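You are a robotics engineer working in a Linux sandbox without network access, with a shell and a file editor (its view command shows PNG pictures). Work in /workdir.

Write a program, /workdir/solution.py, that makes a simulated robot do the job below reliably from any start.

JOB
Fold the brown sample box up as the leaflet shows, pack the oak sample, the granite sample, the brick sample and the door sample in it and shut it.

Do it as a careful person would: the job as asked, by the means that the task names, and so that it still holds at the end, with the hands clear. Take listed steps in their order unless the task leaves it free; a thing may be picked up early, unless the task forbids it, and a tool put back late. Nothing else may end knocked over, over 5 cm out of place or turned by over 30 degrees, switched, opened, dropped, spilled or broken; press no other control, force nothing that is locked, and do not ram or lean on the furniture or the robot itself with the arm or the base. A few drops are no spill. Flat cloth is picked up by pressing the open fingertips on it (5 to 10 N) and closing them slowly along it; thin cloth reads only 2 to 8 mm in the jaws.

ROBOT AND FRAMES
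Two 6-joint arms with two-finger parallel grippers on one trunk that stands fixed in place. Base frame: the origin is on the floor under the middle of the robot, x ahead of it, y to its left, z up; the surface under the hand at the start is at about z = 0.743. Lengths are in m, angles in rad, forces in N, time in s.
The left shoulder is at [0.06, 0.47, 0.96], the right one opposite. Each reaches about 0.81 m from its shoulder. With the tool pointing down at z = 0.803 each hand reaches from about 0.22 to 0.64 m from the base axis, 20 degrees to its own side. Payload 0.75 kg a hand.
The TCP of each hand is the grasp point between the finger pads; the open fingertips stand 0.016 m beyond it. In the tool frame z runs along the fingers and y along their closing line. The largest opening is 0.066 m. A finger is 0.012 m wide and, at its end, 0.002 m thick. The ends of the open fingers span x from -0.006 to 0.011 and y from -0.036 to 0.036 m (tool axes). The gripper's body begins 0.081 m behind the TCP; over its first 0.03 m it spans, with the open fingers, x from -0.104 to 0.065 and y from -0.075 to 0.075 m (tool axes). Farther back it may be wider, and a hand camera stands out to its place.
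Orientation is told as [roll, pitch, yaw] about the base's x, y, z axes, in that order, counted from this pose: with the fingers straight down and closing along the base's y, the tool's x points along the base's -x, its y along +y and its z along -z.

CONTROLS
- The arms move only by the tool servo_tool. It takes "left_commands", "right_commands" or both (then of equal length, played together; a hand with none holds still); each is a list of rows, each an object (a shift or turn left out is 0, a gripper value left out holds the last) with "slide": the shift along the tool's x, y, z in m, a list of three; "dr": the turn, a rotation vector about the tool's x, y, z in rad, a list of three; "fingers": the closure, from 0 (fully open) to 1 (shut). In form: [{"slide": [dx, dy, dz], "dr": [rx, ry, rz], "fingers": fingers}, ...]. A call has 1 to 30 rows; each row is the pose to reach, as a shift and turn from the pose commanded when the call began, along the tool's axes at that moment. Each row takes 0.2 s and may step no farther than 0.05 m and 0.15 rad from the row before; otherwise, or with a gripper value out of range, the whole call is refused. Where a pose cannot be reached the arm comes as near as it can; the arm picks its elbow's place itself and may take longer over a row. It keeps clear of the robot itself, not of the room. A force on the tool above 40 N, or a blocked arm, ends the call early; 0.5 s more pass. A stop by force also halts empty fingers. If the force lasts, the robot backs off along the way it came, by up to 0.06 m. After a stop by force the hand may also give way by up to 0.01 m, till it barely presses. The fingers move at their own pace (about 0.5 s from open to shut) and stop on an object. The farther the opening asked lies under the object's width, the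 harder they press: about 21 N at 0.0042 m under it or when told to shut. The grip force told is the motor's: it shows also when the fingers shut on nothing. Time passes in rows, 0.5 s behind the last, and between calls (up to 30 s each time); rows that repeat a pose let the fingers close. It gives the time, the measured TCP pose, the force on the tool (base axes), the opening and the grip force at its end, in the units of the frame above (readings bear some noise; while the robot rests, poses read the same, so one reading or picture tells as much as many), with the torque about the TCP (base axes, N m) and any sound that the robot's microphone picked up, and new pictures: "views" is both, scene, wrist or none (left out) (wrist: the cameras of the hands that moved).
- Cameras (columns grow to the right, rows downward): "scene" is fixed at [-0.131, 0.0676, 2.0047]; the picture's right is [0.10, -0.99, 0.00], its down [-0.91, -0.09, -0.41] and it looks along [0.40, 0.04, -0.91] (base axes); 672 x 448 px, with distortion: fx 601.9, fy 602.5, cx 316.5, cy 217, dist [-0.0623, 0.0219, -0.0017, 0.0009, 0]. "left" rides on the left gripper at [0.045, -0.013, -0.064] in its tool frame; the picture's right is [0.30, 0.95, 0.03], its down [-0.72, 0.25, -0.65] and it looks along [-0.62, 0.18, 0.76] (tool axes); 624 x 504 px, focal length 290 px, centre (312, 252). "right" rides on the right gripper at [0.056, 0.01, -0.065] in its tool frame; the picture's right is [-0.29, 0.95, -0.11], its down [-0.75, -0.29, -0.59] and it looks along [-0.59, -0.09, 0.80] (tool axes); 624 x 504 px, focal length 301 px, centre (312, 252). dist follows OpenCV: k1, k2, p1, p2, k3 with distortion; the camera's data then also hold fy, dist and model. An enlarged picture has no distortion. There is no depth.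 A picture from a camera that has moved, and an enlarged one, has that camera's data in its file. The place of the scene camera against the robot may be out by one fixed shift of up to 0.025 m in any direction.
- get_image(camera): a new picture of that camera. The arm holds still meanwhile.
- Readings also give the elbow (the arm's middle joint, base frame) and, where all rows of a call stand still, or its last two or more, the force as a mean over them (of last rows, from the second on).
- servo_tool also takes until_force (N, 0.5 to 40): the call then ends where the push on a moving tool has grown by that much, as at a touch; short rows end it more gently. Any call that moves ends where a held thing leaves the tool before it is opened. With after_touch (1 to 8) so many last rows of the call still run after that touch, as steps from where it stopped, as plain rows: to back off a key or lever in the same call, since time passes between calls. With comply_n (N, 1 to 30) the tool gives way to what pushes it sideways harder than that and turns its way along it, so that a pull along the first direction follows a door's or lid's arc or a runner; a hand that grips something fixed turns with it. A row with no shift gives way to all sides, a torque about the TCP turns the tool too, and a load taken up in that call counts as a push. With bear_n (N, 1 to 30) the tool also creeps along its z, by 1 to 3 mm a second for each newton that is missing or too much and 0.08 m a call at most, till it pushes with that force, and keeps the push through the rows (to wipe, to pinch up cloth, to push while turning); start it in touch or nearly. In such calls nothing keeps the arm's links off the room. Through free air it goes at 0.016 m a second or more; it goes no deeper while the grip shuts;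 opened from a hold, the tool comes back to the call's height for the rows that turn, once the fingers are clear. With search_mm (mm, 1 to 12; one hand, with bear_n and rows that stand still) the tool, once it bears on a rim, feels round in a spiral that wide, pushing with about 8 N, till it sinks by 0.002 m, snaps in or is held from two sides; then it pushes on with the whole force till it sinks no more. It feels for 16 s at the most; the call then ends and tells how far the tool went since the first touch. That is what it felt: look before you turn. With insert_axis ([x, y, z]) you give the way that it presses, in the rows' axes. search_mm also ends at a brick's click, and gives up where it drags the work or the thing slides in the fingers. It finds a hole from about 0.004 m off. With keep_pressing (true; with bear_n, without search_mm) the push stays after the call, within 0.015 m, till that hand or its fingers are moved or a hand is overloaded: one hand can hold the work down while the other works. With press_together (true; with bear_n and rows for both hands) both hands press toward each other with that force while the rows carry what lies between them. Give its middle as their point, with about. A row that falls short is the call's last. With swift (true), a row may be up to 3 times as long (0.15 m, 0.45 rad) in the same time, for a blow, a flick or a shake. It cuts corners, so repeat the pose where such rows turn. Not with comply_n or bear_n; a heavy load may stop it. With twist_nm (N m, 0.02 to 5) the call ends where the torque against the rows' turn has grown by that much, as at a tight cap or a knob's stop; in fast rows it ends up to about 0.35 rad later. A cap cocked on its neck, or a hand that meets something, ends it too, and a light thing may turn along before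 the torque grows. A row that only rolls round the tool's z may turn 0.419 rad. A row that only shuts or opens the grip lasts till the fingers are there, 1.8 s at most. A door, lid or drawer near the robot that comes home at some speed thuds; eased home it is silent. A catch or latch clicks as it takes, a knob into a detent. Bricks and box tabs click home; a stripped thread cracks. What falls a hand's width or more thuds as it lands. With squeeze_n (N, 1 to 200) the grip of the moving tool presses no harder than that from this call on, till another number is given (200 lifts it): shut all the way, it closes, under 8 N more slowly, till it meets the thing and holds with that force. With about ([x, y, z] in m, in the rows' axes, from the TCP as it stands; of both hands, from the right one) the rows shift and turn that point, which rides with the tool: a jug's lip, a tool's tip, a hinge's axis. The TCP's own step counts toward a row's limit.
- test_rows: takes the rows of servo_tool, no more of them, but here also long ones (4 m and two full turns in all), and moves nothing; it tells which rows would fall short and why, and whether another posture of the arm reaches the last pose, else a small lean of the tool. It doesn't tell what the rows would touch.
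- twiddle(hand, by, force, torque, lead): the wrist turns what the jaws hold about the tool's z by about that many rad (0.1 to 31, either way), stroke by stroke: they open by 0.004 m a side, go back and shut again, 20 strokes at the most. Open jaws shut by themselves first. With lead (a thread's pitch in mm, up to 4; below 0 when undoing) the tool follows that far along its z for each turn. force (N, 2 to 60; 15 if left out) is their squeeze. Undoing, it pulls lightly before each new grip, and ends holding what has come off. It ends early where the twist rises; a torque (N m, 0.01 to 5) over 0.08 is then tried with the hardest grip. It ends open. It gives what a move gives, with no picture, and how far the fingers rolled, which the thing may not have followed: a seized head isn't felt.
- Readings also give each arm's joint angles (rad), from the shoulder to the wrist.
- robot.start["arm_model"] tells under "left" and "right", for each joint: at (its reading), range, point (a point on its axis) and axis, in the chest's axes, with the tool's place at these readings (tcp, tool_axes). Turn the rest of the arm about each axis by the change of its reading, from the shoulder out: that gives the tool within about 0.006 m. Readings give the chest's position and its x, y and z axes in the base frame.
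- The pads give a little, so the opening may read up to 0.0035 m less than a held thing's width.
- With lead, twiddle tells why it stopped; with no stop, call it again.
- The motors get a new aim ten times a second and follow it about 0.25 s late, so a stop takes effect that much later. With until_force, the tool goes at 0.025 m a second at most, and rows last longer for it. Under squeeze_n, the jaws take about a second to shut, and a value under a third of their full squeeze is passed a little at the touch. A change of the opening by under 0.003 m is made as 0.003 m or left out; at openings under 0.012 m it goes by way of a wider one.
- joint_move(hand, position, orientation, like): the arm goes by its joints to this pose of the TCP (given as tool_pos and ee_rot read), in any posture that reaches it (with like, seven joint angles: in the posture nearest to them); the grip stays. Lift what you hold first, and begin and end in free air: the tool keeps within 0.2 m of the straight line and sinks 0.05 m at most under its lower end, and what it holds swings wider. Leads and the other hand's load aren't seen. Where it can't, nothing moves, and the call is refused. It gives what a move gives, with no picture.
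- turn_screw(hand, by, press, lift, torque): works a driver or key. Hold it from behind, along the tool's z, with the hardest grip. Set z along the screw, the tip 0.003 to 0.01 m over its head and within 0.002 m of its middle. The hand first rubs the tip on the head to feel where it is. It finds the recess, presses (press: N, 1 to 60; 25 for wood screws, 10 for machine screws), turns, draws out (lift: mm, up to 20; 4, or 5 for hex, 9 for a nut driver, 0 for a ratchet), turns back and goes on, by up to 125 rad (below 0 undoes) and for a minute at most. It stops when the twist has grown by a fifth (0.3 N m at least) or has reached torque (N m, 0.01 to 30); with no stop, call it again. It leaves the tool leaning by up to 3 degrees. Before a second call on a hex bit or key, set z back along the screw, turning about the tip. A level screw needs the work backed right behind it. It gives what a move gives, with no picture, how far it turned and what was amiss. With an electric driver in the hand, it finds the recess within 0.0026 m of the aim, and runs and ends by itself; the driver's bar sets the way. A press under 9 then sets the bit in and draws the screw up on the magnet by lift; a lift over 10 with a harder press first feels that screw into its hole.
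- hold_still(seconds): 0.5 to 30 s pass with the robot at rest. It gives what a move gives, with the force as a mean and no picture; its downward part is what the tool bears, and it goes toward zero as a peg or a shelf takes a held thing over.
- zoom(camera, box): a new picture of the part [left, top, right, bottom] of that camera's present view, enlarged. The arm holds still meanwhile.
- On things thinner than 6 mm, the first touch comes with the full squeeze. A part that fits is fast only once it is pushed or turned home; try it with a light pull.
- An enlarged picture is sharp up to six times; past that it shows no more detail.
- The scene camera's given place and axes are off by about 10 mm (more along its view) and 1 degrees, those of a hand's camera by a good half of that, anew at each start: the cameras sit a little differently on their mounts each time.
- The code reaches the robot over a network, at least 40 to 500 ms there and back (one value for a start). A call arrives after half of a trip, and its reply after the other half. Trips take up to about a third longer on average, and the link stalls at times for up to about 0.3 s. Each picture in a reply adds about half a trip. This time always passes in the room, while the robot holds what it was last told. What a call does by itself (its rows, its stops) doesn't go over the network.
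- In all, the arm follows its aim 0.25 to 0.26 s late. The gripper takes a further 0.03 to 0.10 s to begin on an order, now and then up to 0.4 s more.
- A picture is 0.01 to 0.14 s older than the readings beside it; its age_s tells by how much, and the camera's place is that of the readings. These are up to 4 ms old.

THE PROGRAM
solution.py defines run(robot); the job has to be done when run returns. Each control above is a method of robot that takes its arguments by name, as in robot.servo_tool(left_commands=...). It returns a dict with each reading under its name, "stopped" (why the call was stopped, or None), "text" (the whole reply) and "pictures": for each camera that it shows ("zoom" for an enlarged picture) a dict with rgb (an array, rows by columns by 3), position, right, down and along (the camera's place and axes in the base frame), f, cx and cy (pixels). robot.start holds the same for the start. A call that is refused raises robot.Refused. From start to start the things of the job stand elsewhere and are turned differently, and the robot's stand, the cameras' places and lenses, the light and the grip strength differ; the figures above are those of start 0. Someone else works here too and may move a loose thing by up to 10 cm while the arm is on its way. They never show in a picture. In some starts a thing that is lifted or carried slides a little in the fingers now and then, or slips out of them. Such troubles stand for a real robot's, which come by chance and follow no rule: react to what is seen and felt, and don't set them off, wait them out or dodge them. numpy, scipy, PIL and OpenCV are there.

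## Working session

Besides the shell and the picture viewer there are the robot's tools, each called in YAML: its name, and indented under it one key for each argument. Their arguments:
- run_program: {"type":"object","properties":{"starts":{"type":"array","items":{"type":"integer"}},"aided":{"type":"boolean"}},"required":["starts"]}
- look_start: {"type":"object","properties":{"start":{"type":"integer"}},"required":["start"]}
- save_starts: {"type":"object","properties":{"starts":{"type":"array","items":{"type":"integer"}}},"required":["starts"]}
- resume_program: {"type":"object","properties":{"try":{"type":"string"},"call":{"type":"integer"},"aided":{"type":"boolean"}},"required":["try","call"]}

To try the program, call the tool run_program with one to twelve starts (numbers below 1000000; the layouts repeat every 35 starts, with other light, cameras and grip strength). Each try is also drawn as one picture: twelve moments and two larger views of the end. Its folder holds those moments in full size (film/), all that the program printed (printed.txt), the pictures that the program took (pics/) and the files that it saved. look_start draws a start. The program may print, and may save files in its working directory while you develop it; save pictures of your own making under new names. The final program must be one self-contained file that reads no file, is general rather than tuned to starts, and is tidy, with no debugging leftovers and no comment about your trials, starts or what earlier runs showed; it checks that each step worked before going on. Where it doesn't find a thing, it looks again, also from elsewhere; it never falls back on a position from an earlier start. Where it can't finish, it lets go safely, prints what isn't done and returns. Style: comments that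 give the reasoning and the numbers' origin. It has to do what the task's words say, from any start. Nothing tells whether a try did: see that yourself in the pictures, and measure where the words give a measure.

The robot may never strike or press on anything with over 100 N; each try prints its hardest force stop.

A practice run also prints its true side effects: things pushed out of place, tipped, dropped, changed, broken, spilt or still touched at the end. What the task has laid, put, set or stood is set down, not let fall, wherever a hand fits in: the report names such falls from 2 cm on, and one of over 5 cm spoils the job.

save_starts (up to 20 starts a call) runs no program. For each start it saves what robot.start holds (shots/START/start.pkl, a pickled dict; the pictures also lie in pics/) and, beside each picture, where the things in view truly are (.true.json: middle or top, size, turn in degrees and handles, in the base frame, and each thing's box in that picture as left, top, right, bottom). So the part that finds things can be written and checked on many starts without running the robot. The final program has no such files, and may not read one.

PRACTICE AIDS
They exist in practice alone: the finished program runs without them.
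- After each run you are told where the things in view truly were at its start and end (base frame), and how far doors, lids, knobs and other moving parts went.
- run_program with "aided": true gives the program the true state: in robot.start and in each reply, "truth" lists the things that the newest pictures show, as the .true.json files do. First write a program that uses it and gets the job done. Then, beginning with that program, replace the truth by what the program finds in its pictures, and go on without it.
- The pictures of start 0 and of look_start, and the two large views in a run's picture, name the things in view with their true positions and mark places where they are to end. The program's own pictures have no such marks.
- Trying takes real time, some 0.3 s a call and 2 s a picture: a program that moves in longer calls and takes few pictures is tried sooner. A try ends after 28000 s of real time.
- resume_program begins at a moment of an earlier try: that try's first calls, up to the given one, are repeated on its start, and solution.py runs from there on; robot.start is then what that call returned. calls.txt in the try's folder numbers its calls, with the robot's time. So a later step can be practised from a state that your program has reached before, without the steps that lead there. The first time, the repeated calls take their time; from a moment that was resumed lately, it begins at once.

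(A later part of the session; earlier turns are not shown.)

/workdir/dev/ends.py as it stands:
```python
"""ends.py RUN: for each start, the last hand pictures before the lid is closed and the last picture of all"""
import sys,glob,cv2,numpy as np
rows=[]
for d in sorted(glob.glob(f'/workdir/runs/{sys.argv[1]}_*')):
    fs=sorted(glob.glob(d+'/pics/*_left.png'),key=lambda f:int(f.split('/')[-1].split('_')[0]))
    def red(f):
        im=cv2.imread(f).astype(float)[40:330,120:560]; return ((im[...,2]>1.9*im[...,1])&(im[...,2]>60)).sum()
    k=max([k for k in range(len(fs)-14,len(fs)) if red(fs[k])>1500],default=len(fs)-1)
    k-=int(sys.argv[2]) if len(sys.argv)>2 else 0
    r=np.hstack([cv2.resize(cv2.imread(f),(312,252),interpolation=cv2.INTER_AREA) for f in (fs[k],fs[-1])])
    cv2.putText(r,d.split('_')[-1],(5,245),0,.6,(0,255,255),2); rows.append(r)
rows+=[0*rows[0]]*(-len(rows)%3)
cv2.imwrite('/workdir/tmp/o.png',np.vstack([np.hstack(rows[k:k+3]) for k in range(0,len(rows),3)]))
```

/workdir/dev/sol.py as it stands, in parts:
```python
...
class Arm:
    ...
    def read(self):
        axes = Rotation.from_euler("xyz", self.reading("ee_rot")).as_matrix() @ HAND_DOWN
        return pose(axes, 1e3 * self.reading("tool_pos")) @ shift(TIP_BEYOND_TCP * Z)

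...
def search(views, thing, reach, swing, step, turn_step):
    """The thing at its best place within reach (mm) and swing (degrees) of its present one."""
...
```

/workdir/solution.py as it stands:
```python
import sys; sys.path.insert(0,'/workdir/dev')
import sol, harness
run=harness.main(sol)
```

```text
truly, parts that move: brown sample box back wall turns from 90 (shut) to 0 (open) degrees: -0 at the start, -2 to 90.5 on the way, 87.9 at the end; brown sample box left side turns from 90 (shut) to 0 (open) degrees: 0 at the start, 0 to 144.5 on the way, 89.7 at the end; brown sample box left front ear turns from 90 (shut) to 0 (open) degrees: -0 at the start, -18.7 to 140.8 on the way, 89.6 at the end; brown sample box left back ear turns from 90 (shut) to 0 (open) degrees: 0 at the start, -18.9 to 149.5 on the way, 90.2 at the end; brown sample box inner wall turns from 90 (shut) to 0 (open) degrees: -0 at the start, -0 to 107.7 on the way, 93.9 at the end; brown sample box front wall turns from 90 (shut) to 0 (open) degrees: -0 at the start, -0.2 to 91.4 on the way, 89.5 at the end; brown sample box right side turns from 90 (shut) to 0 (open) degrees: 0 at the start, 0 to 145.5 on the way, 89.7 at the end; brown sample box wall top turns from 90 (shut) to 0 (open) degrees: -0 at the start, -0 to 98.3 on the way, 85.4 at the end
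Setback while trying to pack sample 2 of 4: a sample is no longer where it was.

start 315: the program ran to its end; ended at 2657 s after 993 calls; force stops 0; side effects: none; picture: runs/106_start315/film.png
truly, at the start (base frame, m): brown sample box middle [0.335, 0.189, 0.745], turned 25.0 degrees; oak sample middle [0.542, -0.071, 0.755], turned 105.0 degrees; brown sample box inside top [0.335, 0.191, 0.746], turned 25.0 degrees; granite sample middle [0.396, -0.039, 0.754], turned -169.0 degrees; brick sample middle [0.283, -0.191, 0.753], turned 15.0 degrees; door sample middle [0.421, -0.134, 0.753], turned 32.0 degrees; brown sample box front wall middle [0.382, 0.09, 0.745], turned to -0.0 degrees (shut 90.0, open 0.0); brown sample box wall top middle [0.395, 0.062, 0.745], turned to -0.0 degrees (shut 90.0, open 0.0); brown sample box left side middle [0.223, 0.137, 0.745], turned to 0.0 degrees (shut 90.0, open 0.0); brown sample box left front ear middle [0.268, 0.039, 0.745], turned to -0.0 degrees (shut 90.0, open 0.0); brown sample box inner wall middle [0.407, 0.035, 0.745], turned to -0.0 degrees (shut 90.0, open 0.0); brown sample box back wall middle [0.289, 0.288, 0.745], turned to -0.0 degrees (shut 90.0, open 0.0); brown sample box right side middle [0.448, 0.242, 0.745], turned to 0.0 degrees (shut 90.0, open 0.0); brown sample box right front ear middle [0.493, 0.144, 0.745], turned to -0.0 degrees (shut 90.0, open 0.0); brown sample box left back ear middle [0.177, 0.234, 0.745], turned to 0.0 degrees (shut 90.0, open 0.0); brown sample box right back ear middle [0.402, 0.339, 0.745], turned to 0.0 degrees (shut 90.0, open 0.0)
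truly, at the end (base frame, m): brown sample box middle [0.38, 0.266, 0.745], turned 16.0 degrees; brown sample box left back ear middle [0.294, 0.324, 0.772], turned to 90.1 degrees (shut 90.0, open 0.0); brown sample box back wall middle [0.358, 0.346, 0.772], turned to 88.1 degrees (shut 90.0, open 0.0); brown sample box lid middle [0.378, 0.273, 0.796], turned to 94.3 degrees (shut 90.0, open 0.0); brown sample box left lid wing middle [0.292, 0.246, 0.775], turned to 94.8 degrees (shut 90.0, open 0.0); brown sample box left side middle [0.287, 0.24, 0.772], turned to 89.7 degrees (shut 90.0, open 0.0); brown sample box right lid wing middle [0.465, 0.294, 0.775], turned to 96.9 degrees (shut 90.0, open 0.0); brown sample box right side middle [0.473, 0.292, 0.772], turned to 89.7 degrees (shut 90.0, open 0.0); brown sample box wall top middle [0.401, 0.191, 0.8], turned to 82.4 degrees (shut 90.0, open 0.0); brown sample box lid flap middle [0.399, 0.199, 0.77], turned to 85.6 degrees (shut 90.0, open 0.0); brown sample box left front ear middle [0.336, 0.173, 0.772], turned to 89.6 degrees (shut 90.0, open 0.0); brown sample box inner wall middle [0.4, 0.194, 0.773], turned to 96.8 degrees (shut 90.0, open 0.0); brown sample box front wall middle [0.402, 0.188, 0.772], turned to 89.5 degrees (shut 90.0, open 0.0); leaflet middle [0.64, 0.374, 0.876], turned -74.0 degrees; air scrubber switch middle [0.489, -0.359, 0.615], turned to -0.0 degrees (shut 0.0, open 50.0)
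truly, parts that move: brown sample box front wall turns from 90 (shut) to 0 (open) degrees: -0 at the start, -0 to 91.2 on the way, 89.5 at the end; brown sample box wall top turns from 90 (shut) to 0 (open) degrees: -0 at the start, -0 to 97.8 on the way, 82.4 at the end; brown sample box left side turns from 90 (shut) to 0 (open) degrees: 0 at the start, 0 to 144.8 on the way, 89.7 at the end; brown sample box left front ear turns from 90 (shut) to 0 (open) degrees: -0 at the start, -19.5 to 141.3 on the way, 89.6 at the end; brown sample box inner wall turns from 90 (shut) to 0 (open) degrees: -0 at the start, -0 to 108.6 on the way, 96.8 at the end; brown sample box back wall turns from 90 (shut) to 0 (open) degrees: -0 at the start, -2 to 90.3 on the way, 88.1 at the end; brown sample box right side turns from 90 (shut) to 0 (open) degrees: 0 at the start, 0 to 145 on the way, 89.7 at the end; brown sample box right front ear turns from 90 (shut) to 0 (open) degrees: -0 at the start, -20.1 to 140.5 on the way, 89.6 at the end
Setback while trying to pack sample 4 of 4: stopped in row 6 (right hand): the held thing left the tool; the commanded pose is now the measured one.

start 316: the program ran to its end; ended at 2774 s after 1190 calls; force stops 1, the hardest at 40 N; side effects: none; picture: runs/106_start316/film.png
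truly, at the start (base frame, m): brown sample box middle [0.473, 0.166, 0.732], turned -17.0 degrees; oak sample middle [0.427, -0.122, 0.741], turned 47.0 degrees; brown sample box inside top [0.473, 0.167, 0.734], turned -17.0 degrees; granite sample middle [0.522, -0.228, 0.741], turned -84.0 degrees; brick sample middle [0.351, -0.209, 0.74], turned -66.0 degrees; door sample middle [0.569, -0.08, 0.739], turned 177.0 degrees; brown sample box left front ear middle [0.323, 0.098, 0.732], turned to -0.0 degrees (shut 90.0, open 0.0); brown sample box left side middle [0.354, 0.201, 0.732], turned to 0.0 degrees (shut 90.0, open 0.0); brown sample box wall top middle [0.433, 0.031, 0.732], turned to -0.0 degrees (shut 90.0, open 0.0); brown sample box inner wall middle [0.424, 0.002, 0.732], turned to -0.0 degrees (shut 90.0, open 0.0); brown sample box front wall middle [0.441, 0.061, 0.732], turned to -0.0 degrees (shut 90.0, open 0.0); brown sample box left back ear middle [0.385, 0.304, 0.732], turned to 0.0 degrees (shut 90.0, open 0.0); brown sample box right front ear middle [0.561, 0.027, 0.732], turned to -0.0 degrees (shut 90.0, open 0.0); brown sample box back wall middle [0.504, 0.27, 0.732], turned to -0.0 degrees (shut 90.0, open 0.0)
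truly, at the end (base frame, m): brown sample box left lid wing middle [0.375, 0.271, 0.763], turned to 101.1 degrees (shut 90.0, open 0.0); brown sample box left side middle [0.366, 0.269, 0.76], turned to 89.7 degrees (shut 90.0, open 0.0); brown sample box back wall middle [0.48, 0.325, 0.76], turned to 87.9 degrees (shut 90.0, open 0.0); brown sample box lid middle [0.461, 0.251, 0.784], turned to 94.5 degrees (shut 90.0, open 0.0); brown sample box wall top middle [0.439, 0.169, 0.787], turned to 88.4 degrees (shut 90.0, open 0.0); brown sample box lid flap middle [0.442, 0.177, 0.758], turned to 85.3 degrees (shut 90.0, open 0.0); brown sample box inner wall middle [0.44, 0.172, 0.76], turned to 90.9 degrees (shut 90.0, open 0.0); brown sample box front wall middle [0.439, 0.165, 0.76], turned to 89.5 degrees (shut 90.0, open 0.0); brown sample box right lid wing middle [0.547, 0.226, 0.763], turned to 97.5 degrees (shut 90.0, open 0.0); air scrubber switch middle [0.364, -0.451, 0.603], turned to -0.0 degrees (shut 0.0, open 50.0); brown sample box right side middle [0.553, 0.22, 0.76], turned to 89.7 degrees (shut 90.0, open 0.0)
truly, parts that move: brown sample box left front ear turns from 90 (shut) to 0 (open) degrees: -0 at the start, -20 to 141.3 on the way, 89.6 at the end; brown sample box left side turns from 90 (shut) to 0 (open) degrees: 0 at the start, 0 to 145 on the way, 89.7 at the end; brown sample box wall top turns from 90 (shut) to 0 (open) degrees: -0 at the start, -0 to 98.1 on the way, 88.4 at the end; brown sample box inner wall turns from 90 (shut) to 0 (open) degrees: -0 at the start, -0 to 110.1 on the way, 90.9 at the end; brown sample box front wall turns from 90 (shut) to 0 (open) degrees: -0 at the start, -1.4 to 91.2 on the way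, 89.5 at the end; brown sample box left back ear turns from 90 (shut) to 0 (open) degrees: 0 at the start, -20.3 to 147.5 on the way, 89.5 at the end; brown sample box right front ear turns from 90 (shut) to 0 (open) degrees: -0 at the start, -22.9 to 138.8 on the way, 89.6 at the end; brown sample box back wall turns from 90 (shut) to 0 (open) degrees: -0 at the start, -2 to 90.5 on the way, 87.9 at the end
Setback while trying to fold the far side: stopped in row 3 (left hand): the force on the tool passed its limit at 40 N (the readings are from after the stop); the commanded pose is now the measured one.
Setback while trying to pack sample 4 of 4: the fingers have not got hold of a sample.

start 317: the program ran to its end; ended at 2400 s after 949 calls; force stops 0; side effects: none; picture: runs/106_start317/film.png
truly, at the start (base frame, m): brown sample box middle [0.338, 0.257, 0.751], turned 30.0 degrees; oak sample middle [0.3, -0.161, 0.76], turned -106.0 degrees; brown sample box inside top [0.337, 0.259, 0.753], turned 30.0 degrees; granite sample middle [0.318, -0.041, 0.759], turned 62.0 degrees; brick sample middle [0.44, -0.078, 0.76], turned -179.0 degrees; door sample middle [0.558, -0.108, 0.759], turned -2.0 degrees; brown sample box left front ear middle [0.284, 0.102, 0.751], turned to -0.0 degrees (shut 90.0, open 0.0); brown sample box front wall middle [0.392, 0.162, 0.751], turned to -0.0 degrees (shut 90.0, open 0.0); brown sample box wall top middle [0.407, 0.136, 0.751], turned to -0.0 degrees (shut 90.0, open 0.0); brown sample box left side middle [0.23, 0.195, 0.751], turned to 0.0 degrees (shut 90.0, open 0.0); brown sample box inner wall middle [0.423, 0.109, 0.751], turned to -0.0 degrees (shut 90.0, open 0.0);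 brown sample box left back ear middle [0.177, 0.289, 0.751], turned to 0.0 degrees (shut 90.0, open 0.0); brown sample box right front ear middle [0.499, 0.225, 0.751], turned to -0.0 degrees (shut 90.0, open 0.0); brown sample box back wall middle [0.283, 0.352, 0.751], turned to -0.0 degrees (shut 90.0, open 0.0); brown sample box right side middle [0.446, 0.319, 0.751], turned to -0.0 degrees (shut 90.0, open 0.0); brown sample box right back ear middle [0.392, 0.412, 0.751], turned to 0.0 degrees (shut 90.0, open 0.0)
truly, at the end (base frame, m): brown sample box middle [0.369, 0.246, 0.751], turned 15.0 degrees; brown sample box back wall middle [0.347, 0.326, 0.779], turned to 87.9 degrees (shut 90.0, open 0.0); brown sample box left back ear middle [0.283, 0.304, 0.779], turned to 89.5 degrees (shut 90.0, open 0.0); brown sample box lid middle [0.367, 0.252, 0.803], turned to 94.5 degrees (shut 90.0, open 0.0); brown sample box left lid wing middle [0.28, 0.227, 0.782], turned to 95.0 degrees (shut 90.0, open 0.0); brown sample box left side middle [0.275, 0.221, 0.779], turned to 89.7 degrees (shut 90.0, open 0.0); brown sample box right side middle [0.462, 0.271, 0.779], turned to 89.7 degrees (shut 90.0, open 0.0); brown sample box wall top middle [0.389, 0.17, 0.806], turned to 84.6 degrees (shut 90.0, open 0.0); brown sample box lid flap middle [0.387, 0.178, 0.777], turned to 85.4 degrees (shut 90.0, open 0.0); brown sample box inner wall middle [0.388, 0.173, 0.78], turned to 94.7 degrees (shut 90.0, open 0.0); brown sample box front wall middle [0.39, 0.167, 0.779], turned to 89.5 degrees (shut 90.0, open 0.0); air scrubber switch middle [0.419, -0.38, 0.622], turned to -0.0 degrees (shut 0.0, open 50.0)
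truly, parts that move: brown sample box left front ear turns from 90 (shut) to 0 (open) degrees: -0 at the start, -20.6 to 140.7 on the way, 89.6 at the end; brown sample box front wall turns from 90 (shut) to 0 (open) degrees: -0 at the start, -0.2 to 91.1 on the way, 89.5 at the end; brown sample box wall top turns from 90 (shut) to 0 (open) degrees: -0 at the start, -0 to 98.1 on the way, 84.6 at the end; brown sample box left side turns from 90 (shut) to 0 (open) degrees: 0 at the start, 0 to 145.2 on the way, 89.7 at the end; brown sample box inner wall turns from 90 (shut) to 0 (open) degrees: -0 at the start, -0 to 108.6 on the way, 94.7 at the end; brown sample box left back ear turns from 90 (shut) to 0 (open) degrees: 0 at the start, -20.9 to 149.3 on the way, 89.5 at the end; brown sample box right front ear turns from 90 (shut) to 0 (open) degrees: -0 at the start, -25.8 to 140.5 on the way, 89.6 at the end; brown sample box back wall turns from 90 (shut) to 0 (open) degrees: -0 at the start, -1.9 to 90.5 on the way, 87.9 at the end

start 318: the program ran to its end; ended at 2531 s after 891 calls; force stops 0; side effects: none; picture: runs/106_start318/film.png
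truly, at the start (base frame, m): brown sample box middle [0.36, 0.282, 0.749], turned -15.0 degrees; oak sample middle [0.392, -0.166, 0.758], turned -6.0 degrees; brown sample box inside top [0.361, 0.283, 0.75], turned -15.0 degrees; granite sample middle [0.323, -0.034, 0.758], turned 160.0 degrees; brick sample middle [0.256, -0.119, 0.757], turned -26.0 degrees; door sample middle [0.495, 0.021, 0.756], turned -18.0 degrees; brown sample box front wall middle [0.333, 0.176, 0.749], turned to -0.0 degrees (shut 90.0, open 0.0); brown sample box wall top middle [0.325, 0.146, 0.749], turned to -0.0 degrees (shut 90.0, open 0.0); brown sample box inner wall middle [0.317, 0.117, 0.749], turned to -0.0 degrees (shut 90.0, open 0.0); brown sample box right front ear middle [0.453, 0.146, 0.749], turned to -0.0 degrees (shut 90.0, open 0.0); brown sample box right side middle [0.48, 0.25, 0.749], turned to 0.0 degrees (shut 90.0, open 0.0); brown sample box left front ear middle [0.213, 0.209, 0.749], turned to -0.0 degrees (shut 90.0, open 0.0); brown sample box left side middle [0.24, 0.313, 0.749], turned to 0.0 degrees (shut 90.0, open 0.0); brown sample box back wall middle [0.388, 0.387, 0.749], turned to -0.0 degrees (shut 90.0, open 0.0); brown sample box right back ear middle [0.508, 0.354, 0.749], turned to 0.0 degrees (shut 90.0, open 0.0); brown sample box left back ear middle [0.268, 0.417, 0.749], turned to 0.0 degrees (shut 90.0, open 0.0)
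truly, at the end (base frame, m): brown sample box inside top [0.384, 0.263, 0.75], turned 15.0 degrees; brown sample box back wall middle [0.363, 0.341, 0.777], turned to 87.9 degrees (shut 90.0, open 0.0); brown sample box lid middle [0.382, 0.268, 0.801], turned to 94.5 degrees (shut 90.0, open 0.0); brown sample box left side middle [0.291, 0.237, 0.777], turned to 89.7 degrees (shut 90.0, open 0.0); brown sample box right side middle [0.478, 0.287, 0.777], turned to 89.7 degrees (shut 90.0, open 0.0); brown sample box wall top middle [0.404, 0.186, 0.804], turned to 81.2 degrees (shut 90.0, open 0.0); brown sample box lid flap middle [0.402, 0.194, 0.774], turned to 85.4 degrees (shut 90.0, open 0.0); brown sample box inner wall middle [0.403, 0.189, 0.778], turned to 98.0 degrees (shut 90.0, open 0.0); brown sample box front wall middle [0.405, 0.183, 0.777], turned to 89.6 degrees (shut 90.0, open 0.0); air scrubber switch middle [0.439, -0.345, 0.62], turned to -0.0 degrees (shut 0.0, open 50.0); leaflet middle [0.671, 0.286, 0.88], turned -99.0 degrees
truly, parts that move: brown sample box front wall turns from 90 (shut) to 0 (open) degrees: -0 at the start, -0 to 91.3 on the way, 89.6 at the end; brown sample box wall top turns from 90 (shut) to 0 (open) degrees: -0 at the start, -0 to 97.3 on the way, 81.2 at the end; brown sample box inner wall turns from 90 (shut) to 0 (open) degrees: -0 at the start, -0 to 108.1 on the way, 98 at the end; brown sample box right front ear turns from 90 (shut) to 0 (open) degrees: -0 at the start, -24 to 142.6 on the way, 89.6 at the end; brown sample box right side turns from 90 (shut) to 0 (open) degrees: 0 at the start, 0 to 146.4 on the way, 89.7 at the end; brown sample box left front ear turns from 90 (shut) to 0 (open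) degrees: -0 at the start, -20.1 to 140.8 on the way, 89.6 at the end; brown sample box left side turns from 90 (shut) to 0 (open) degrees: 0 at the start, 0 to 145 on the way, 89.7 at the end; brown sample box back wall turns from 90 (shut) to 0 (open) degrees: -0 at the start, -2 to 90.6 on the way, 87.9 at the end

start 319: the program ran to its end; ended at 2688 s after 1037 calls; force stops 0; side effects: none; picture: runs/106_start319/film.png
truly, at the start (base frame, m): brown sample box middle [0.412, 0.201, 0.74], turned -10.0 degrees; oak sample middle [0.541, -0.179, 0.75], turned -23.0 degrees; brown sample box inside top [0.412, 0.203, 0.742], turned -10.0 degrees; granite sample middle [0.547, -0.038, 0.748], turned 138.0 degrees; brick sample middle [0.334, -0.068, 0.749], turned -56.0 degrees; door sample middle [0.338, -0.218, 0.748], turned -74.0 degrees; brown sample box left front ear middle [0.271, 0.117, 0.74], turned to -0.0 degrees (shut 90.0, open 0.0); brown sample box left side middle [0.29, 0.223, 0.74], turned to 0.0 degrees (shut 90.0, open 0.0); brown sample box front wall middle [0.393, 0.093, 0.74], turned to -0.0 degrees (shut 90.0, open 0.0); brown sample box wall top middle [0.387, 0.063, 0.74], turned to -0.0 degrees (shut 90.0, open 0.0); brown sample box inner wall middle [0.382, 0.033, 0.74], turned to -0.0 degrees (shut 90.0, open 0.0); brown sample box left back ear middle [0.309, 0.329, 0.74], turned to 0.0 degrees (shut 90.0, open 0.0); brown sample box back wall middle [0.431, 0.309, 0.74], turned to -0.0 degrees (shut 90.0, open 0.0); brown sample box right front ear middle [0.515, 0.073, 0.74], turned to -0.0 degrees (shut 90.0, open 0.0); brown sample box right side middle [0.534, 0.179, 0.74], turned to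 0.0 degrees (shut 90.0, open 0.0); brown sample box right back ear middle [0.553, 0.285, 0.74], turned to 0.0 degrees (shut 90.0, open 0.0)
truly, at the end (base frame, m): brown sample box middle [0.431, 0.281, 0.74], turned 15.0 degrees; brown sample box left back ear middle [0.345, 0.34, 0.768], turned to 89.5 degrees (shut 90.0, open 0.0); brown sample box back wall middle [0.409, 0.361, 0.768], turned to 87.8 degrees (shut 90.0, open 0.0); brown sample box left lid wing middle [0.342, 0.262, 0.771], turned to 93.5 degrees (shut 90.0, open 0.0); brown sample box lid middle [0.429, 0.288, 0.792], turned to 94.3 degrees (shut 90.0, open 0.0); brown sample box left side middle [0.337, 0.256, 0.768], turned to 89.7 degrees (shut 90.0, open 0.0); brown sample box wall top middle [0.451, 0.206, 0.796], turned to 83.2 degrees (shut 90.0, open 0.0); brown sample box right side middle [0.524, 0.307, 0.768], turned to 89.7 degrees (shut 90.0, open 0.0); brown sample box lid flap middle [0.449, 0.214, 0.766], turned to 85.5 degrees (shut 90.0, open 0.0); brown sample box inner wall middle [0.45, 0.209, 0.769], turned to 96.0 degrees (shut 90.0, open 0.0); brown sample box front wall middle [0.452, 0.202, 0.768], turned to 89.5 degrees (shut 90.0, open 0.0)
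truly, parts that move: brown sample box left front ear turns from 90 (shut) to 0 (open) degrees: -0 at the start, -21.3 to 140.4 on the way, 89.6 at the end; brown sample box left side turns from 90 (shut) to 0 (open) degrees: 0 at the start, 0 to 145.4 on the way, 89.7 at the end; brown sample box front wall turns from 90 (shut) to 0 (open) degrees: -0 at the start, -0.1 to 91.3 on the way, 89.5 at the end; brown sample box wall top turns from 90 (shut) to 0 (open) degrees: -0 at the start, -0 to 97.5 on the way, 83.2 at the end; brown sample box inner wall turns from 90 (shut) to 0 (open) degrees: -0 at the start, -0 to 108.4 on the way, 96 at the end; brown sample box left back ear turns from 90 (shut) to 0 (open) degrees: 0 at the start, -21.5 to 148.5 on the way, 89.5 at the end; brown sample box back wall turns from 90 (shut) to 0 (open) degrees: -0 at the start, -2.2 to 90.5 on the way, 87.8 at the end; brown sample box right front ear turns from 90 (shut) to 0 (open) degrees: -0 at the start, -23 to 140.4 on the way, 89.6 at the end
Setback while trying to pack sample 1 of 4: the fingers have not got hold of a sample.
Setback while trying to pack sample 2 of 4: stopped in row 13 (left hand): the held thing left the tool; the commanded pose is now the measured one.

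start 320: the program ran to its end; ended at 2472 s after 1004 calls; force stops 0; side effects: none; picture: runs/106_start320/film.png
truly, at the start (base frame, m): brown sample box middle [0.272, 0.373, 0.741], turned 15.0 degrees; oak sample middle [0.224, 0.11, 0.751], turned -34.0 degrees; brown sample box inside top [0.271, 0.374, 0.743], turned 15.0 degrees; granite sample middle [0.481, 0.004, 0.749], turned -130.0 degrees; brick sample middle [0.347, 0.022, 0.75], turned 6.0 degrees; door sample middle [0.418, 0.178, 0.749], turned -130.0 degrees; brown sample box right back ear middle [0.364, 0.509, 0.741], turned to 0.0 degrees (shut 90.0, open 0.0); brown sample box right side middle [0.392, 0.405, 0.741], turned to 0.0 degrees (shut 90.0, open 0.0); brown sample box back wall middle [0.244, 0.478, 0.741], turned to -0.0 degrees (shut 90.0, open 0.0); brown sample box right lid wing middle [0.325, 0.611, 0.741], turned to 0.0 degrees (shut 90.0, open 0.0); brown sample box lid middle [0.217, 0.578, 0.741], turned to 0.0 degrees (shut 90.0, open 0.0); brown sample box right front ear middle [0.42, 0.301, 0.741], turned to -0.0 degrees (shut 90.0, open 0.0); leaflet middle [0.599, 0.392, 0.872], turned -74.0 degrees; brown sample box front wall middle [0.3, 0.267, 0.741], turned to -0.0 degrees (shut 90.0, open 0.0); brown sample box inner wall middle [0.316, 0.208, 0.741], turned to -0.0 degrees (shut 90.0, open 0.0); brown sample box wall top middle [0.308, 0.237, 0.741], turned to -0.0 degrees (shut 90.0, open 0.0)
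truly, at the end (base frame, m): brown sample box middle [0.375, 0.306, 0.741], turned 16.0 degrees; brown sample box left back ear middle [0.289, 0.363, 0.769], turned to 89.8 degrees (shut 90.0, open 0.0); brown sample box back wall middle [0.352, 0.385, 0.769], turned to 87.9 degrees (shut 90.0, open 0.0); brown sample box lid middle [0.373, 0.312, 0.793], turned to 94.4 degrees (shut 90.0, open 0.0); brown sample box left lid wing middle [0.286, 0.285, 0.772], turned to 92.8 degrees (shut 90.0, open 0.0); brown sample box left side middle [0.282, 0.28, 0.769], turned to 89.7 degrees (shut 90.0, open 0.0); brown sample box wall top middle [0.396, 0.23, 0.797], turned to 82.5 degrees (shut 90.0, open 0.0); brown sample box right side middle [0.468, 0.332, 0.769], turned to 89.7 degrees (shut 90.0, open 0.0); brown sample box left front ear middle [0.331, 0.212, 0.769], turned to 89.6 degrees (shut 90.0, open 0.0); brown sample box lid flap middle [0.394, 0.238, 0.767], turned to 85.5 degrees (shut 90.0, open 0.0); brown sample box inner wall middle [0.395, 0.234, 0.77], turned to 96.7 degrees (shut 90.0, open 0.0); brown sample box front wall middle [0.397, 0.227, 0.769], turned to 89.5 degrees (shut 90.0, open 0.0); leaflet middle [0.6, 0.392, 0.872], turned -74.0 degrees; air scrubber switch middle [0.475, -0.198, 0.612], turned to -0.0 degrees (shut 0.0, open 50.0)
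truly, parts that move: brown sample box right back ear turns from 90 (shut) to 0 (open) degrees: 0 at the start, -24.3 to 148.6 on the way, 89.7 at the end; brown sample box right side turns from 90 (shut) to 0 (open) degrees: 0 at the start, 0 to 146.4 on the way, 89.7 at the end; brown sample box back wall turns from 90 (shut) to 0 (open) degrees: -0 at the start, -18.7 to 91.1 on the way, 87.9 at the end; brown sample box right lid wing turns from 90 (shut) to 0 (open) degrees: 0 at the start, 0 to 160.3 on the way, 93.8 at the end; brown sample box lid turns from 90 (shut) to 0 (open) degrees: 0 at the start, -1.2 to 94.4 on the way, 94.4 at the end; brown sample box right front ear turns from 90 (shut) to 0 (open) degrees: -0 at the start, -24 to 140.7 on the way, 89.6 at the end; brown sample box front wall turns from 90 (shut) to 0 (open) degrees: -0 at the start, -0.5 to 90.8 on the way, 89.5 at the end; brown sample box inner wall turns from 90 (shut) to 0 (open) degrees: -0 at the start, -0 to 108.3 on the way, 96.7 at the end
Setback while trying to pack sample 1 of 4: a sample is no longer where it was.
```

```bash
cd /workdir && cp dev/sol.py solution.py; cp dev/sol.py tmp/sol_106.py; python3 dev/ends.py 106 1; grep -h -B3 -A3 "SETBACK in raise_front\|not come up" runs/106_start313/log.txt | cut -c1-160
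```

```text
393 874s    look 425 258 -7.8 (d3,-3,0 t0) n369 0.94 F7
393 874s    choose [425. 258.  -8.] 0 1 lee 18
419 934s   look 420 196 -9.4 (d3,-3,-0 t0) fw=9/8 lfe=84/67 n402 0.92 F37
419 934s   SETBACK in raise_front the front wall has not come up
419 934s  let_go 
424 943s  look 420 196 -9.4 (d3,-3,-0 t0) n367 0.93 F9
424 943s  raise_front 
```

View /workdir/tmp/o.png

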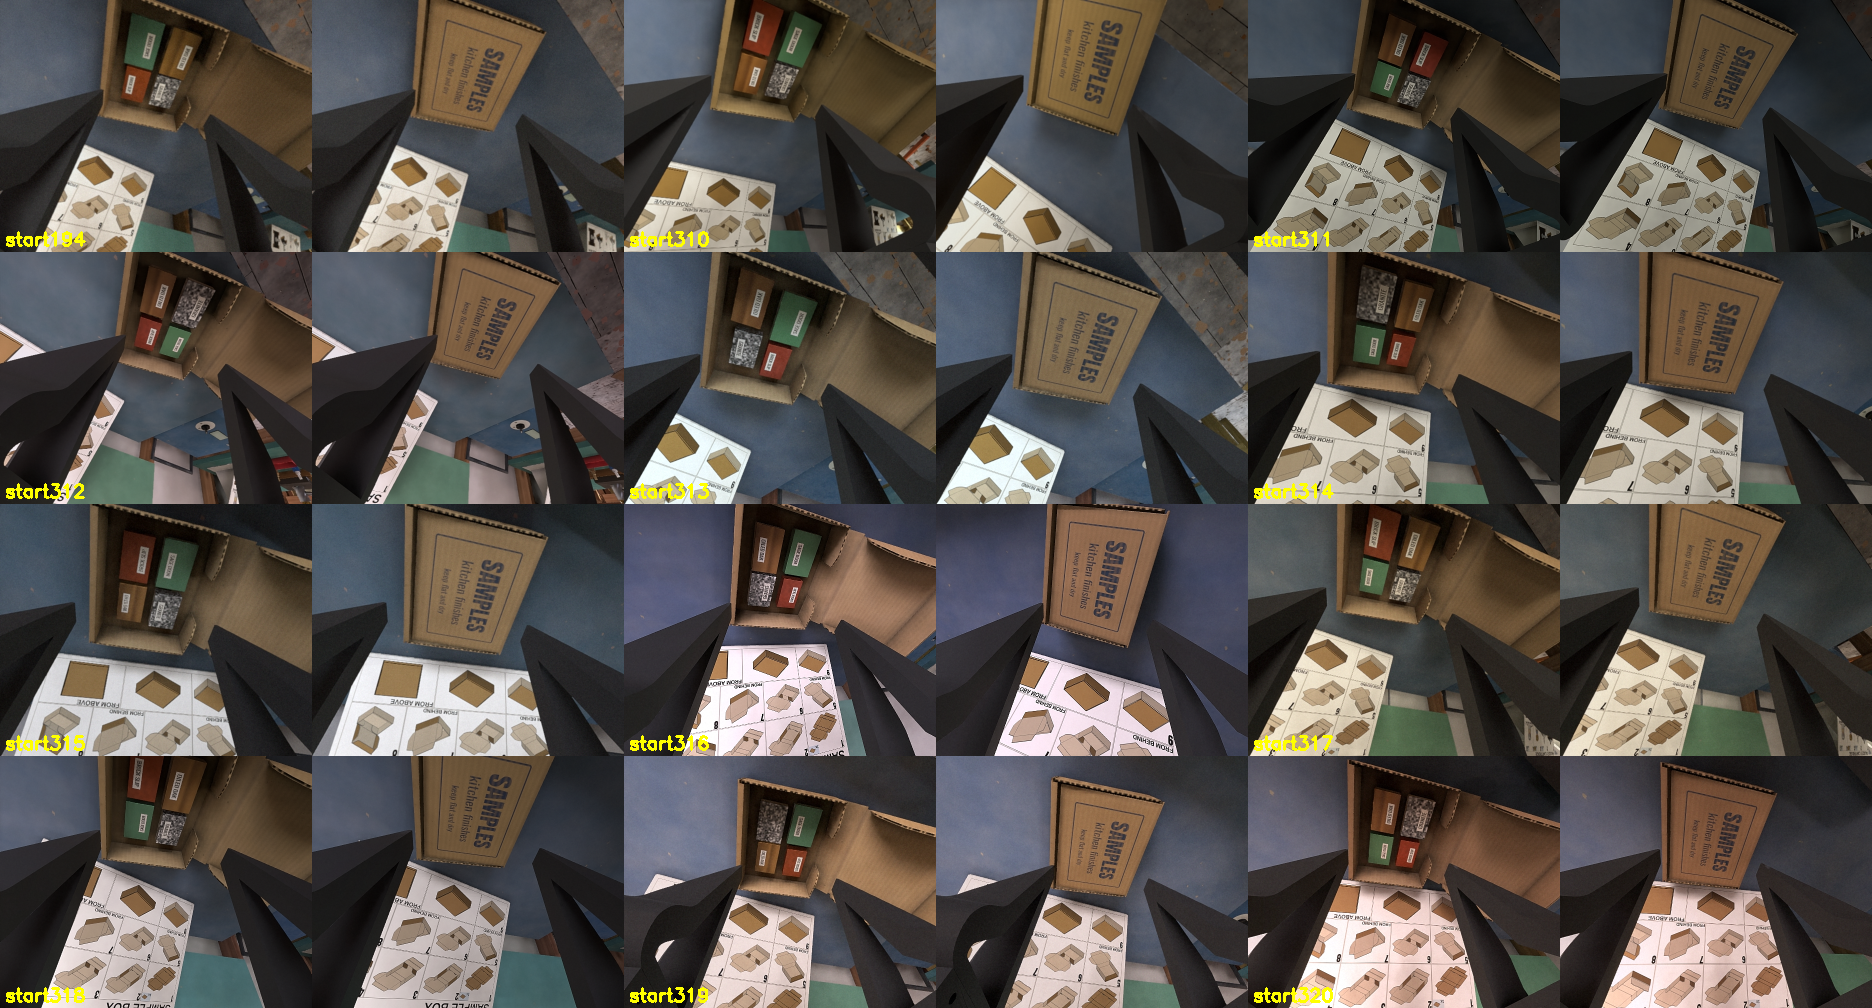

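```bash
cd /workdir && cmp solution.py dev/sol.py && wc -l solution.py && python3 - <<'E'
import ast,re,collections
s=open('solution.py').read(); t=ast.parse(s)
names=[n.name for n in ast.walk(t) if isinstance(n,(ast.FunctionDef,ast.ClassDef))]
names+=[x.id for n in t.body if isinstance(n,ast.Assign) for g in n.targets for x in ast.walk(g) if isinstance(x,ast.Name)]
names+=[a.asname or a.name for n in t.body if isinstance(n,(ast.Import,ast.ImportFrom)) for a in n.names]
c=collections.Counter(re.findall(r'\w+',s)); print('unused',[n for n in names if c[n]<2])
print([l for l in s.split('\n') if re.search(r'truth|open\(|pickle|imwrite|trial|debug|TODO|start \d|earlier run',l)])
E
sed -n 1,32p solution.py
```

```text
2144 solution.py
unused ['run', '__getitem__', '__setitem__']
[]
"""Fold the brown mailer box, pack the four samples in it and shut it.

The left hand does all the folding, in the leaflet's order, and packs; the right hand steadies the box and brings
over the samples that lie beyond the left one's reach.  Before each step the box is measured anew, by fitting a
hinged model of it to pictures of the hand camera, and is slid to where the arm has room for that step.  After
each step it is measured again, and the step is repeated if it has not worked.

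Lengths are in mm and forces in N.  Joint angles are in rad, all other angles in degrees.  A pose is a 4 x 4
matrix; a hand's pose is that of the middle between its fingertips.
"""
import re
from collections import namedtuple
from contextlib import suppress
from functools import partial
from itertools import product, repeat
from types import SimpleNamespace

import cv2
import numpy as np
from numpy.linalg import inv, norm
from scipy import ndimage
from scipy.optimize import least_squares
from scipy.spatial.distance import cdist
from scipy.spatial.transform import Rotation


class Setback(Exception):
    """A step went wrong in a way that a new look and a new try may put right."""


class NoRoom(Setback):
    """No place was found where a step can be done."""
```

run_program:
  starts: [199,200,201,202,203,204,205,206,207,208,209,210]

```text
start 199: the program ran to its end; ended at 2674 s after 1026 calls; force stops 0; side effects: none; picture: runs/107_start199/film.png
truly, at the start (base frame, m): brown sample box middle [0.377, 0.133, 0.751], turned -7.0 degrees; oak sample middle [0.544, -0.052, 0.76], turned 163.0 degrees; brown sample box inside top [0.377, 0.135, 0.752], turned -7.0 degrees; granite sample middle [0.476, -0.174, 0.759], turned -23.0 degrees; brick sample middle [0.278, -0.173, 0.759], turned -95.0 degrees; door sample middle [0.397, -0.122, 0.758], turned -98.0 degrees; brown sample box inner wall middle [0.356, -0.036, 0.751], turned to -0.0 degrees (shut 90.0, open 0.0); brown sample box left side middle [0.254, 0.148, 0.751], turned to 0.0 degrees (shut 90.0, open 0.0); brown sample box wall top middle [0.36, -0.006, 0.751], turned to -0.0 degrees (shut 90.0, open 0.0); brown sample box back wall middle [0.39, 0.241, 0.751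], turned to -0.0 degrees (shut 90.0, open 0.0); brown sample box left back ear middle [0.267, 0.255, 0.751], turned to 0.0 degrees (shut 90.0, open 0.0); brown sample box front wall middle [0.363, 0.024, 0.751], turned to -0.0 degrees (shut 90.0, open 0.0); brown sample box left front ear middle [0.241, 0.041, 0.751], turned to -0.0 degrees (shut 90.0, open 0.0); brown sample box right side middle [0.5, 0.118, 0.751], turned to 0.0 degrees (shut 90.0, open 0.0); brown sample box right front ear middle [0.487, 0.011, 0.751], turned to -0.0 degrees (shut 90.0, open 0.0); brown sample box right back ear middle [0.513, 0.224, 0.751], turned to 0.0 degrees (shut 90.0, open 0.0)
truly, at the end (base frame, m): brown sample box middle [0.396, 0.281, 0.751], turned 15.0 degrees; brown sample box left back ear middle [0.311, 0.34, 0.778], turned to 89.5 degrees (shut 90.0, open 0.0); brown sample box back wall middle [0.375, 0.361, 0.778], turned to 87.8 degrees (shut 90.0, open 0.0); brown sample box lid middle [0.394, 0.288, 0.803], turned to 94.5 degrees (shut 90.0, open 0.0); brown sample box left lid wing middle [0.307, 0.263, 0.781], turned to 93.0 degrees (shut 90.0, open 0.0); brown sample box left side middle [0.302, 0.257, 0.778], turned to 89.7 degrees (shut 90.0, open 0.0); brown sample box right side middle [0.489, 0.306, 0.778], turned to 89.7 degrees (shut 90.0, open 0.0); brown sample box wall top middle [0.416, 0.205, 0.806], turned to 81.8 degrees (shut 90.0, open 0.0); brown sample box lid flap middle [0.414, 0.213, 0.776], turned to 85.3 degrees (shut 90.0, open 0.0); brown sample box inner wall middle [0.415, 0.209, 0.78], turned to 97.4 degrees (shut 90.0, open 0.0); brown sample box front wall middle [0.417, 0.202, 0.778], turned to 89.5 degrees (shut 90.0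, open 0.0); air scrubber switch middle [0.434, -0.413, 0.622], turned to -0.0 degrees (shut 0.0, open 50.0)
truly, parts that move: brown sample box inner wall turns from 90 (shut) to 0 (open) degrees: -0 at the start, -0 to 107.9 on the way, 97.4 at the end; brown sample box left side turns from 90 (shut) to 0 (open) degrees: 0 at the start, 0 to 144.2 on the way, 89.7 at the end; brown sample box wall top turns from 90 (shut) to 0 (open) degrees: -0 at the start, -0 to 97.8 on the way, 81.8 at the end; brown sample box back wall turns from 90 (shut) to 0 (open) degrees: -0 at the start, -2 to 90.5 on the way, 87.8 at the end; brown sample box left back ear turns from 90 (shut) to 0 (open) degrees: 0 at the start, -18.2 to 148.8 on the way, 89.5 at the end; brown sample box front wall turns from 90 (shut) to 0 (open) degrees: -0 at the start, -0.5 to 91.6 on the way, 89.5 at the end; brown sample box left front ear turns from 90 (shut) to 0 (open) degrees: -0 at the start, -18 to 141.3 on the way, 89.6 at the end; brown sample box right side turns from 90 (shut) to 0 (open) degrees: 0 at the start, 0 to 146 on the way, 89.7 at the end
The box is folded, packed and shut.

start 200: the program ran to its end; ended at 2686 s after 1114 calls; force stops 0; side effects: none; picture: runs/107_start200/film.png
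truly, at the start (base frame, m): brown sample box middle [0.35, 0.141, 0.749], turned 6.0 degrees; oak sample middle [0.516, -0.226, 0.759], turned 62.0 degrees; brown sample box inside top [0.35, 0.143, 0.75], turned 6.0 degrees; granite sample middle [0.405, -0.29, 0.758], turned -122.0 degrees; brick sample middle [0.568, -0.102, 0.757], turned -88.0 degrees; door sample middle [0.459, -0.12, 0.756], turned -152.0 degrees; brown sample box front wall middle [0.361, 0.032, 0.749], turned to -0.0 degrees (shut 90.0, open 0.0); brown sample box left side middle [0.226, 0.129, 0.749], turned to 0.0 degrees (shut 90.0, open 0.0); brown sample box wall top middle [0.364, 0.002, 0.749], turned to -0.0 degrees (shut 90.0, open 0.0); brown sample box back wall middle [0.339, 0.25, 0.749], turned to -0.0 degrees (shut 90.0, open 0.0); brown sample box right side middle [0.473, 0.154, 0.749], turned to 0.0 degrees (shut 90.0, open 0.0); brown sample box left front ear middle [0.237, 0.022, 0.749], turned to -0.0 degrees (shut 90.0, open 0.0); brown sample box inner wall middle [0.367, -0.029, 0.749], turned to -0.0 degrees (shut 90.0, open 0.0); brown sample box right front ear middle [0.484, 0.046, 0.749], turned to -0.0 degrees (shut 90.0, open 0.0); brown sample box left back ear middle [0.216, 0.236, 0.749], turned to 0.0 degrees (shut 90.0, open 0.0); brown sample box right back ear middle [0.463, 0.261, 0.749], turned to 0.0 degrees (shut 90.0, open 0.0)
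truly, at the end (base frame, m): brown sample box middle [0.375, 0.241, 0.749], turned 15.0 degrees; brown sample box back wall middle [0.355, 0.321, 0.777], turned to 88.1 degrees (shut 90.0, open 0.0); brown sample box left back ear middle [0.291, 0.3, 0.777], turned to 90.0 degrees (shut 90.0, open 0.0); brown sample box lid middle [0.374, 0.248, 0.801], turned to 94.3 degrees (shut 90.0, open 0.0); brown sample box left lid wing middle [0.286, 0.223, 0.779], turned to 92.7 degrees (shut 90.0, open 0.0); brown sample box left side middle [0.282, 0.217, 0.777], turned to 89.7 degrees (shut 90.0, open 0.0); brown sample box right side middle [0.469, 0.266, 0.777], turned to 89.7 degrees (shut 90.0, open 0.0); brown sample box wall top middle [0.395, 0.165, 0.804], turned to 82.5 degrees (shut 90.0, open 0.0); brown sample box lid flap middle [0.393, 0.173, 0.775], turned to 85.6 degrees (shut 90.0, open 0.0); brown sample box inner wall middle [0.394, 0.169, 0.778], turned to 96.7 degrees (shut 90.0, open 0.0); brown sample box left front ear middle [0.33, 0.149, 0.777], turned to 89.6 degrees (shut 90.0, open 0.0); brown sample box front wall middle [0.396, 0.162, 0.777], turned to 89.5 degrees (shut 90.0, open 0.0); leaflet middle [0.623, 0.289, 0.88], turned -75.0 degrees; humidity dial middle [0.316, 0.766, 0.738], turned to 63.9 degrees (shut 0.0, open 180.0)
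truly, parts that move: brown sample box front wall turns from 90 (shut) to 0 (open) degrees: -0 at the start, -0.2 to 90.7 on the way, 89.5 at the end; brown sample box left side turns from 90 (shut) to 0 (open) degrees: 0 at the start, 0 to 145.2 on the way, 89.7 at the end; brown sample box wall top turns from 90 (shut) to 0 (open) degrees: -0 at the start, -0 to 97.7 on the way, 82.5 at the end; brown sample box back wall turns from 90 (shut) to 0 (open) degrees: -0 at the start, -37.4 to 90.3 on the way, 88.1 at the end; brown sample box right side turns from 90 (shut) to 0 (open) degrees: 0 at the start, 0 to 146.2 on the way, 89.7 at the end; brown sample box left front ear turns from 90 (shut) to 0 (open) degrees: -0 at the start, -20.7 to 141.1 on the way, 89.6 at the end; brown sample box inner wall turns from 90 (shut) to 0 (open) degrees: -0 at the start, -0 to 110.2 on the way, 96.7 at the end; brown sample box right front ear turns from 90 (shut) to 0 (open) degrees: -0 at the start, -23.3 to 141.4 on the way, 89.6 at the end
Setback while trying to pack sample 1 of 4: the fingers have not got hold of a sample.
The box is folded, packed and shut.

start 201: the program ran to its end; ended at 2553 s after 1058 calls; force stops 1, the hardest at 40 N; side effects: none; picture: runs/107_start201/film.png
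truly, at the start (base frame, m): brown sample box middle [0.431, 0.13, 0.743], turned 6.0 degrees; oak sample middle [0.528, -0.278, 0.753], turned 148.0 degrees; brown sample box inside top [0.431, 0.131, 0.744], turned 6.0 degrees; granite sample middle [0.404, -0.221, 0.751], turned 103.0 degrees; brick sample middle [0.525, -0.149, 0.752], turned -50.0 degrees; door sample middle [0.343, -0.139, 0.75], turned 32.0 degrees; brown sample box left side middle [0.308, 0.116, 0.743], turned to 0.0 degrees (shut 90.0, open 0.0); brown sample box left front ear middle [0.32, 0.009, 0.743], turned to -0.0 degrees (shut 90.0, open 0.0); brown sample box left back ear middle [0.296, 0.223, 0.743], turned to 0.0 degrees (shut 90.0, open 0.0); brown sample box front wall middle [0.443, 0.021, 0.743], turned to -0.0 degrees (shut 90.0, open 0.0); brown sample box back wall middle [0.419, 0.238, 0.743], turned to -0.0 degrees (shut 90.0, open 0.0); brown sample box wall top middle [0.447, -0.01, 0.743], turned to -0.0 degrees (shut 90.0, open 0.0); brown sample box inner wall middle [0.45, -0.04, 0.743], turned to -0.0 degrees (shut 90.0, open 0.0); brown sample box right side middle [0.554, 0.144, 0.743], turned to 0.0 degrees (shut 90.0, open 0.0); brown sample box left lid wing middle [0.294, 0.332, 0.743], turned to 0.0 degrees (shut 90.0, open 0.0); brown sample box right front ear middle [0.566, 0.037, 0.743], turned to -0.0 degrees (shut 90.0, open 0.0)
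truly, at the end (base frame, m): brown sample box middle [0.413, 0.283, 0.743], turned 16.0 degrees; brown sample box left back ear middle [0.327, 0.34, 0.77], turned to 89.5 degrees (shut 90.0, open 0.0); brown sample box back wall middle [0.39, 0.362, 0.77], turned to 87.9 degrees (shut 90.0, open 0.0); brown sample box lid middle [0.411, 0.289, 0.795], turned to 94.4 degrees (shut 90.0, open 0.0); brown sample box left lid wing middle [0.324, 0.262, 0.773], turned to 93.2 degrees (shut 90.0, open 0.0); brown sample box left side middle [0.32, 0.256, 0.77], turned to 89.7 degrees (shut 90.0, open 0.0); brown sample box wall top middle [0.434, 0.207, 0.798], turned to 81.4 degrees (shut 90.0, open 0.0); brown sample box right side middle [0.506, 0.309, 0.77], turned to 89.7 degrees (shut 90.0, open 0.0); brown sample box lid flap middle [0.432, 0.215, 0.769], turned to 85.4 degrees (shut 90.0, open 0.0); brown sample box inner wall middle [0.433, 0.211, 0.772], turned to 97.7 degrees (shut 90.0, open 0.0); brown sample box front wall middle [0.435, 0.204, 0.77], turned to 89.6 degrees (shut 90.0, open 0.0); air scrubber switch middle [0.463, -0.498, 0.614], turned to -0.0 degrees (shut 0.0, open 50.0)
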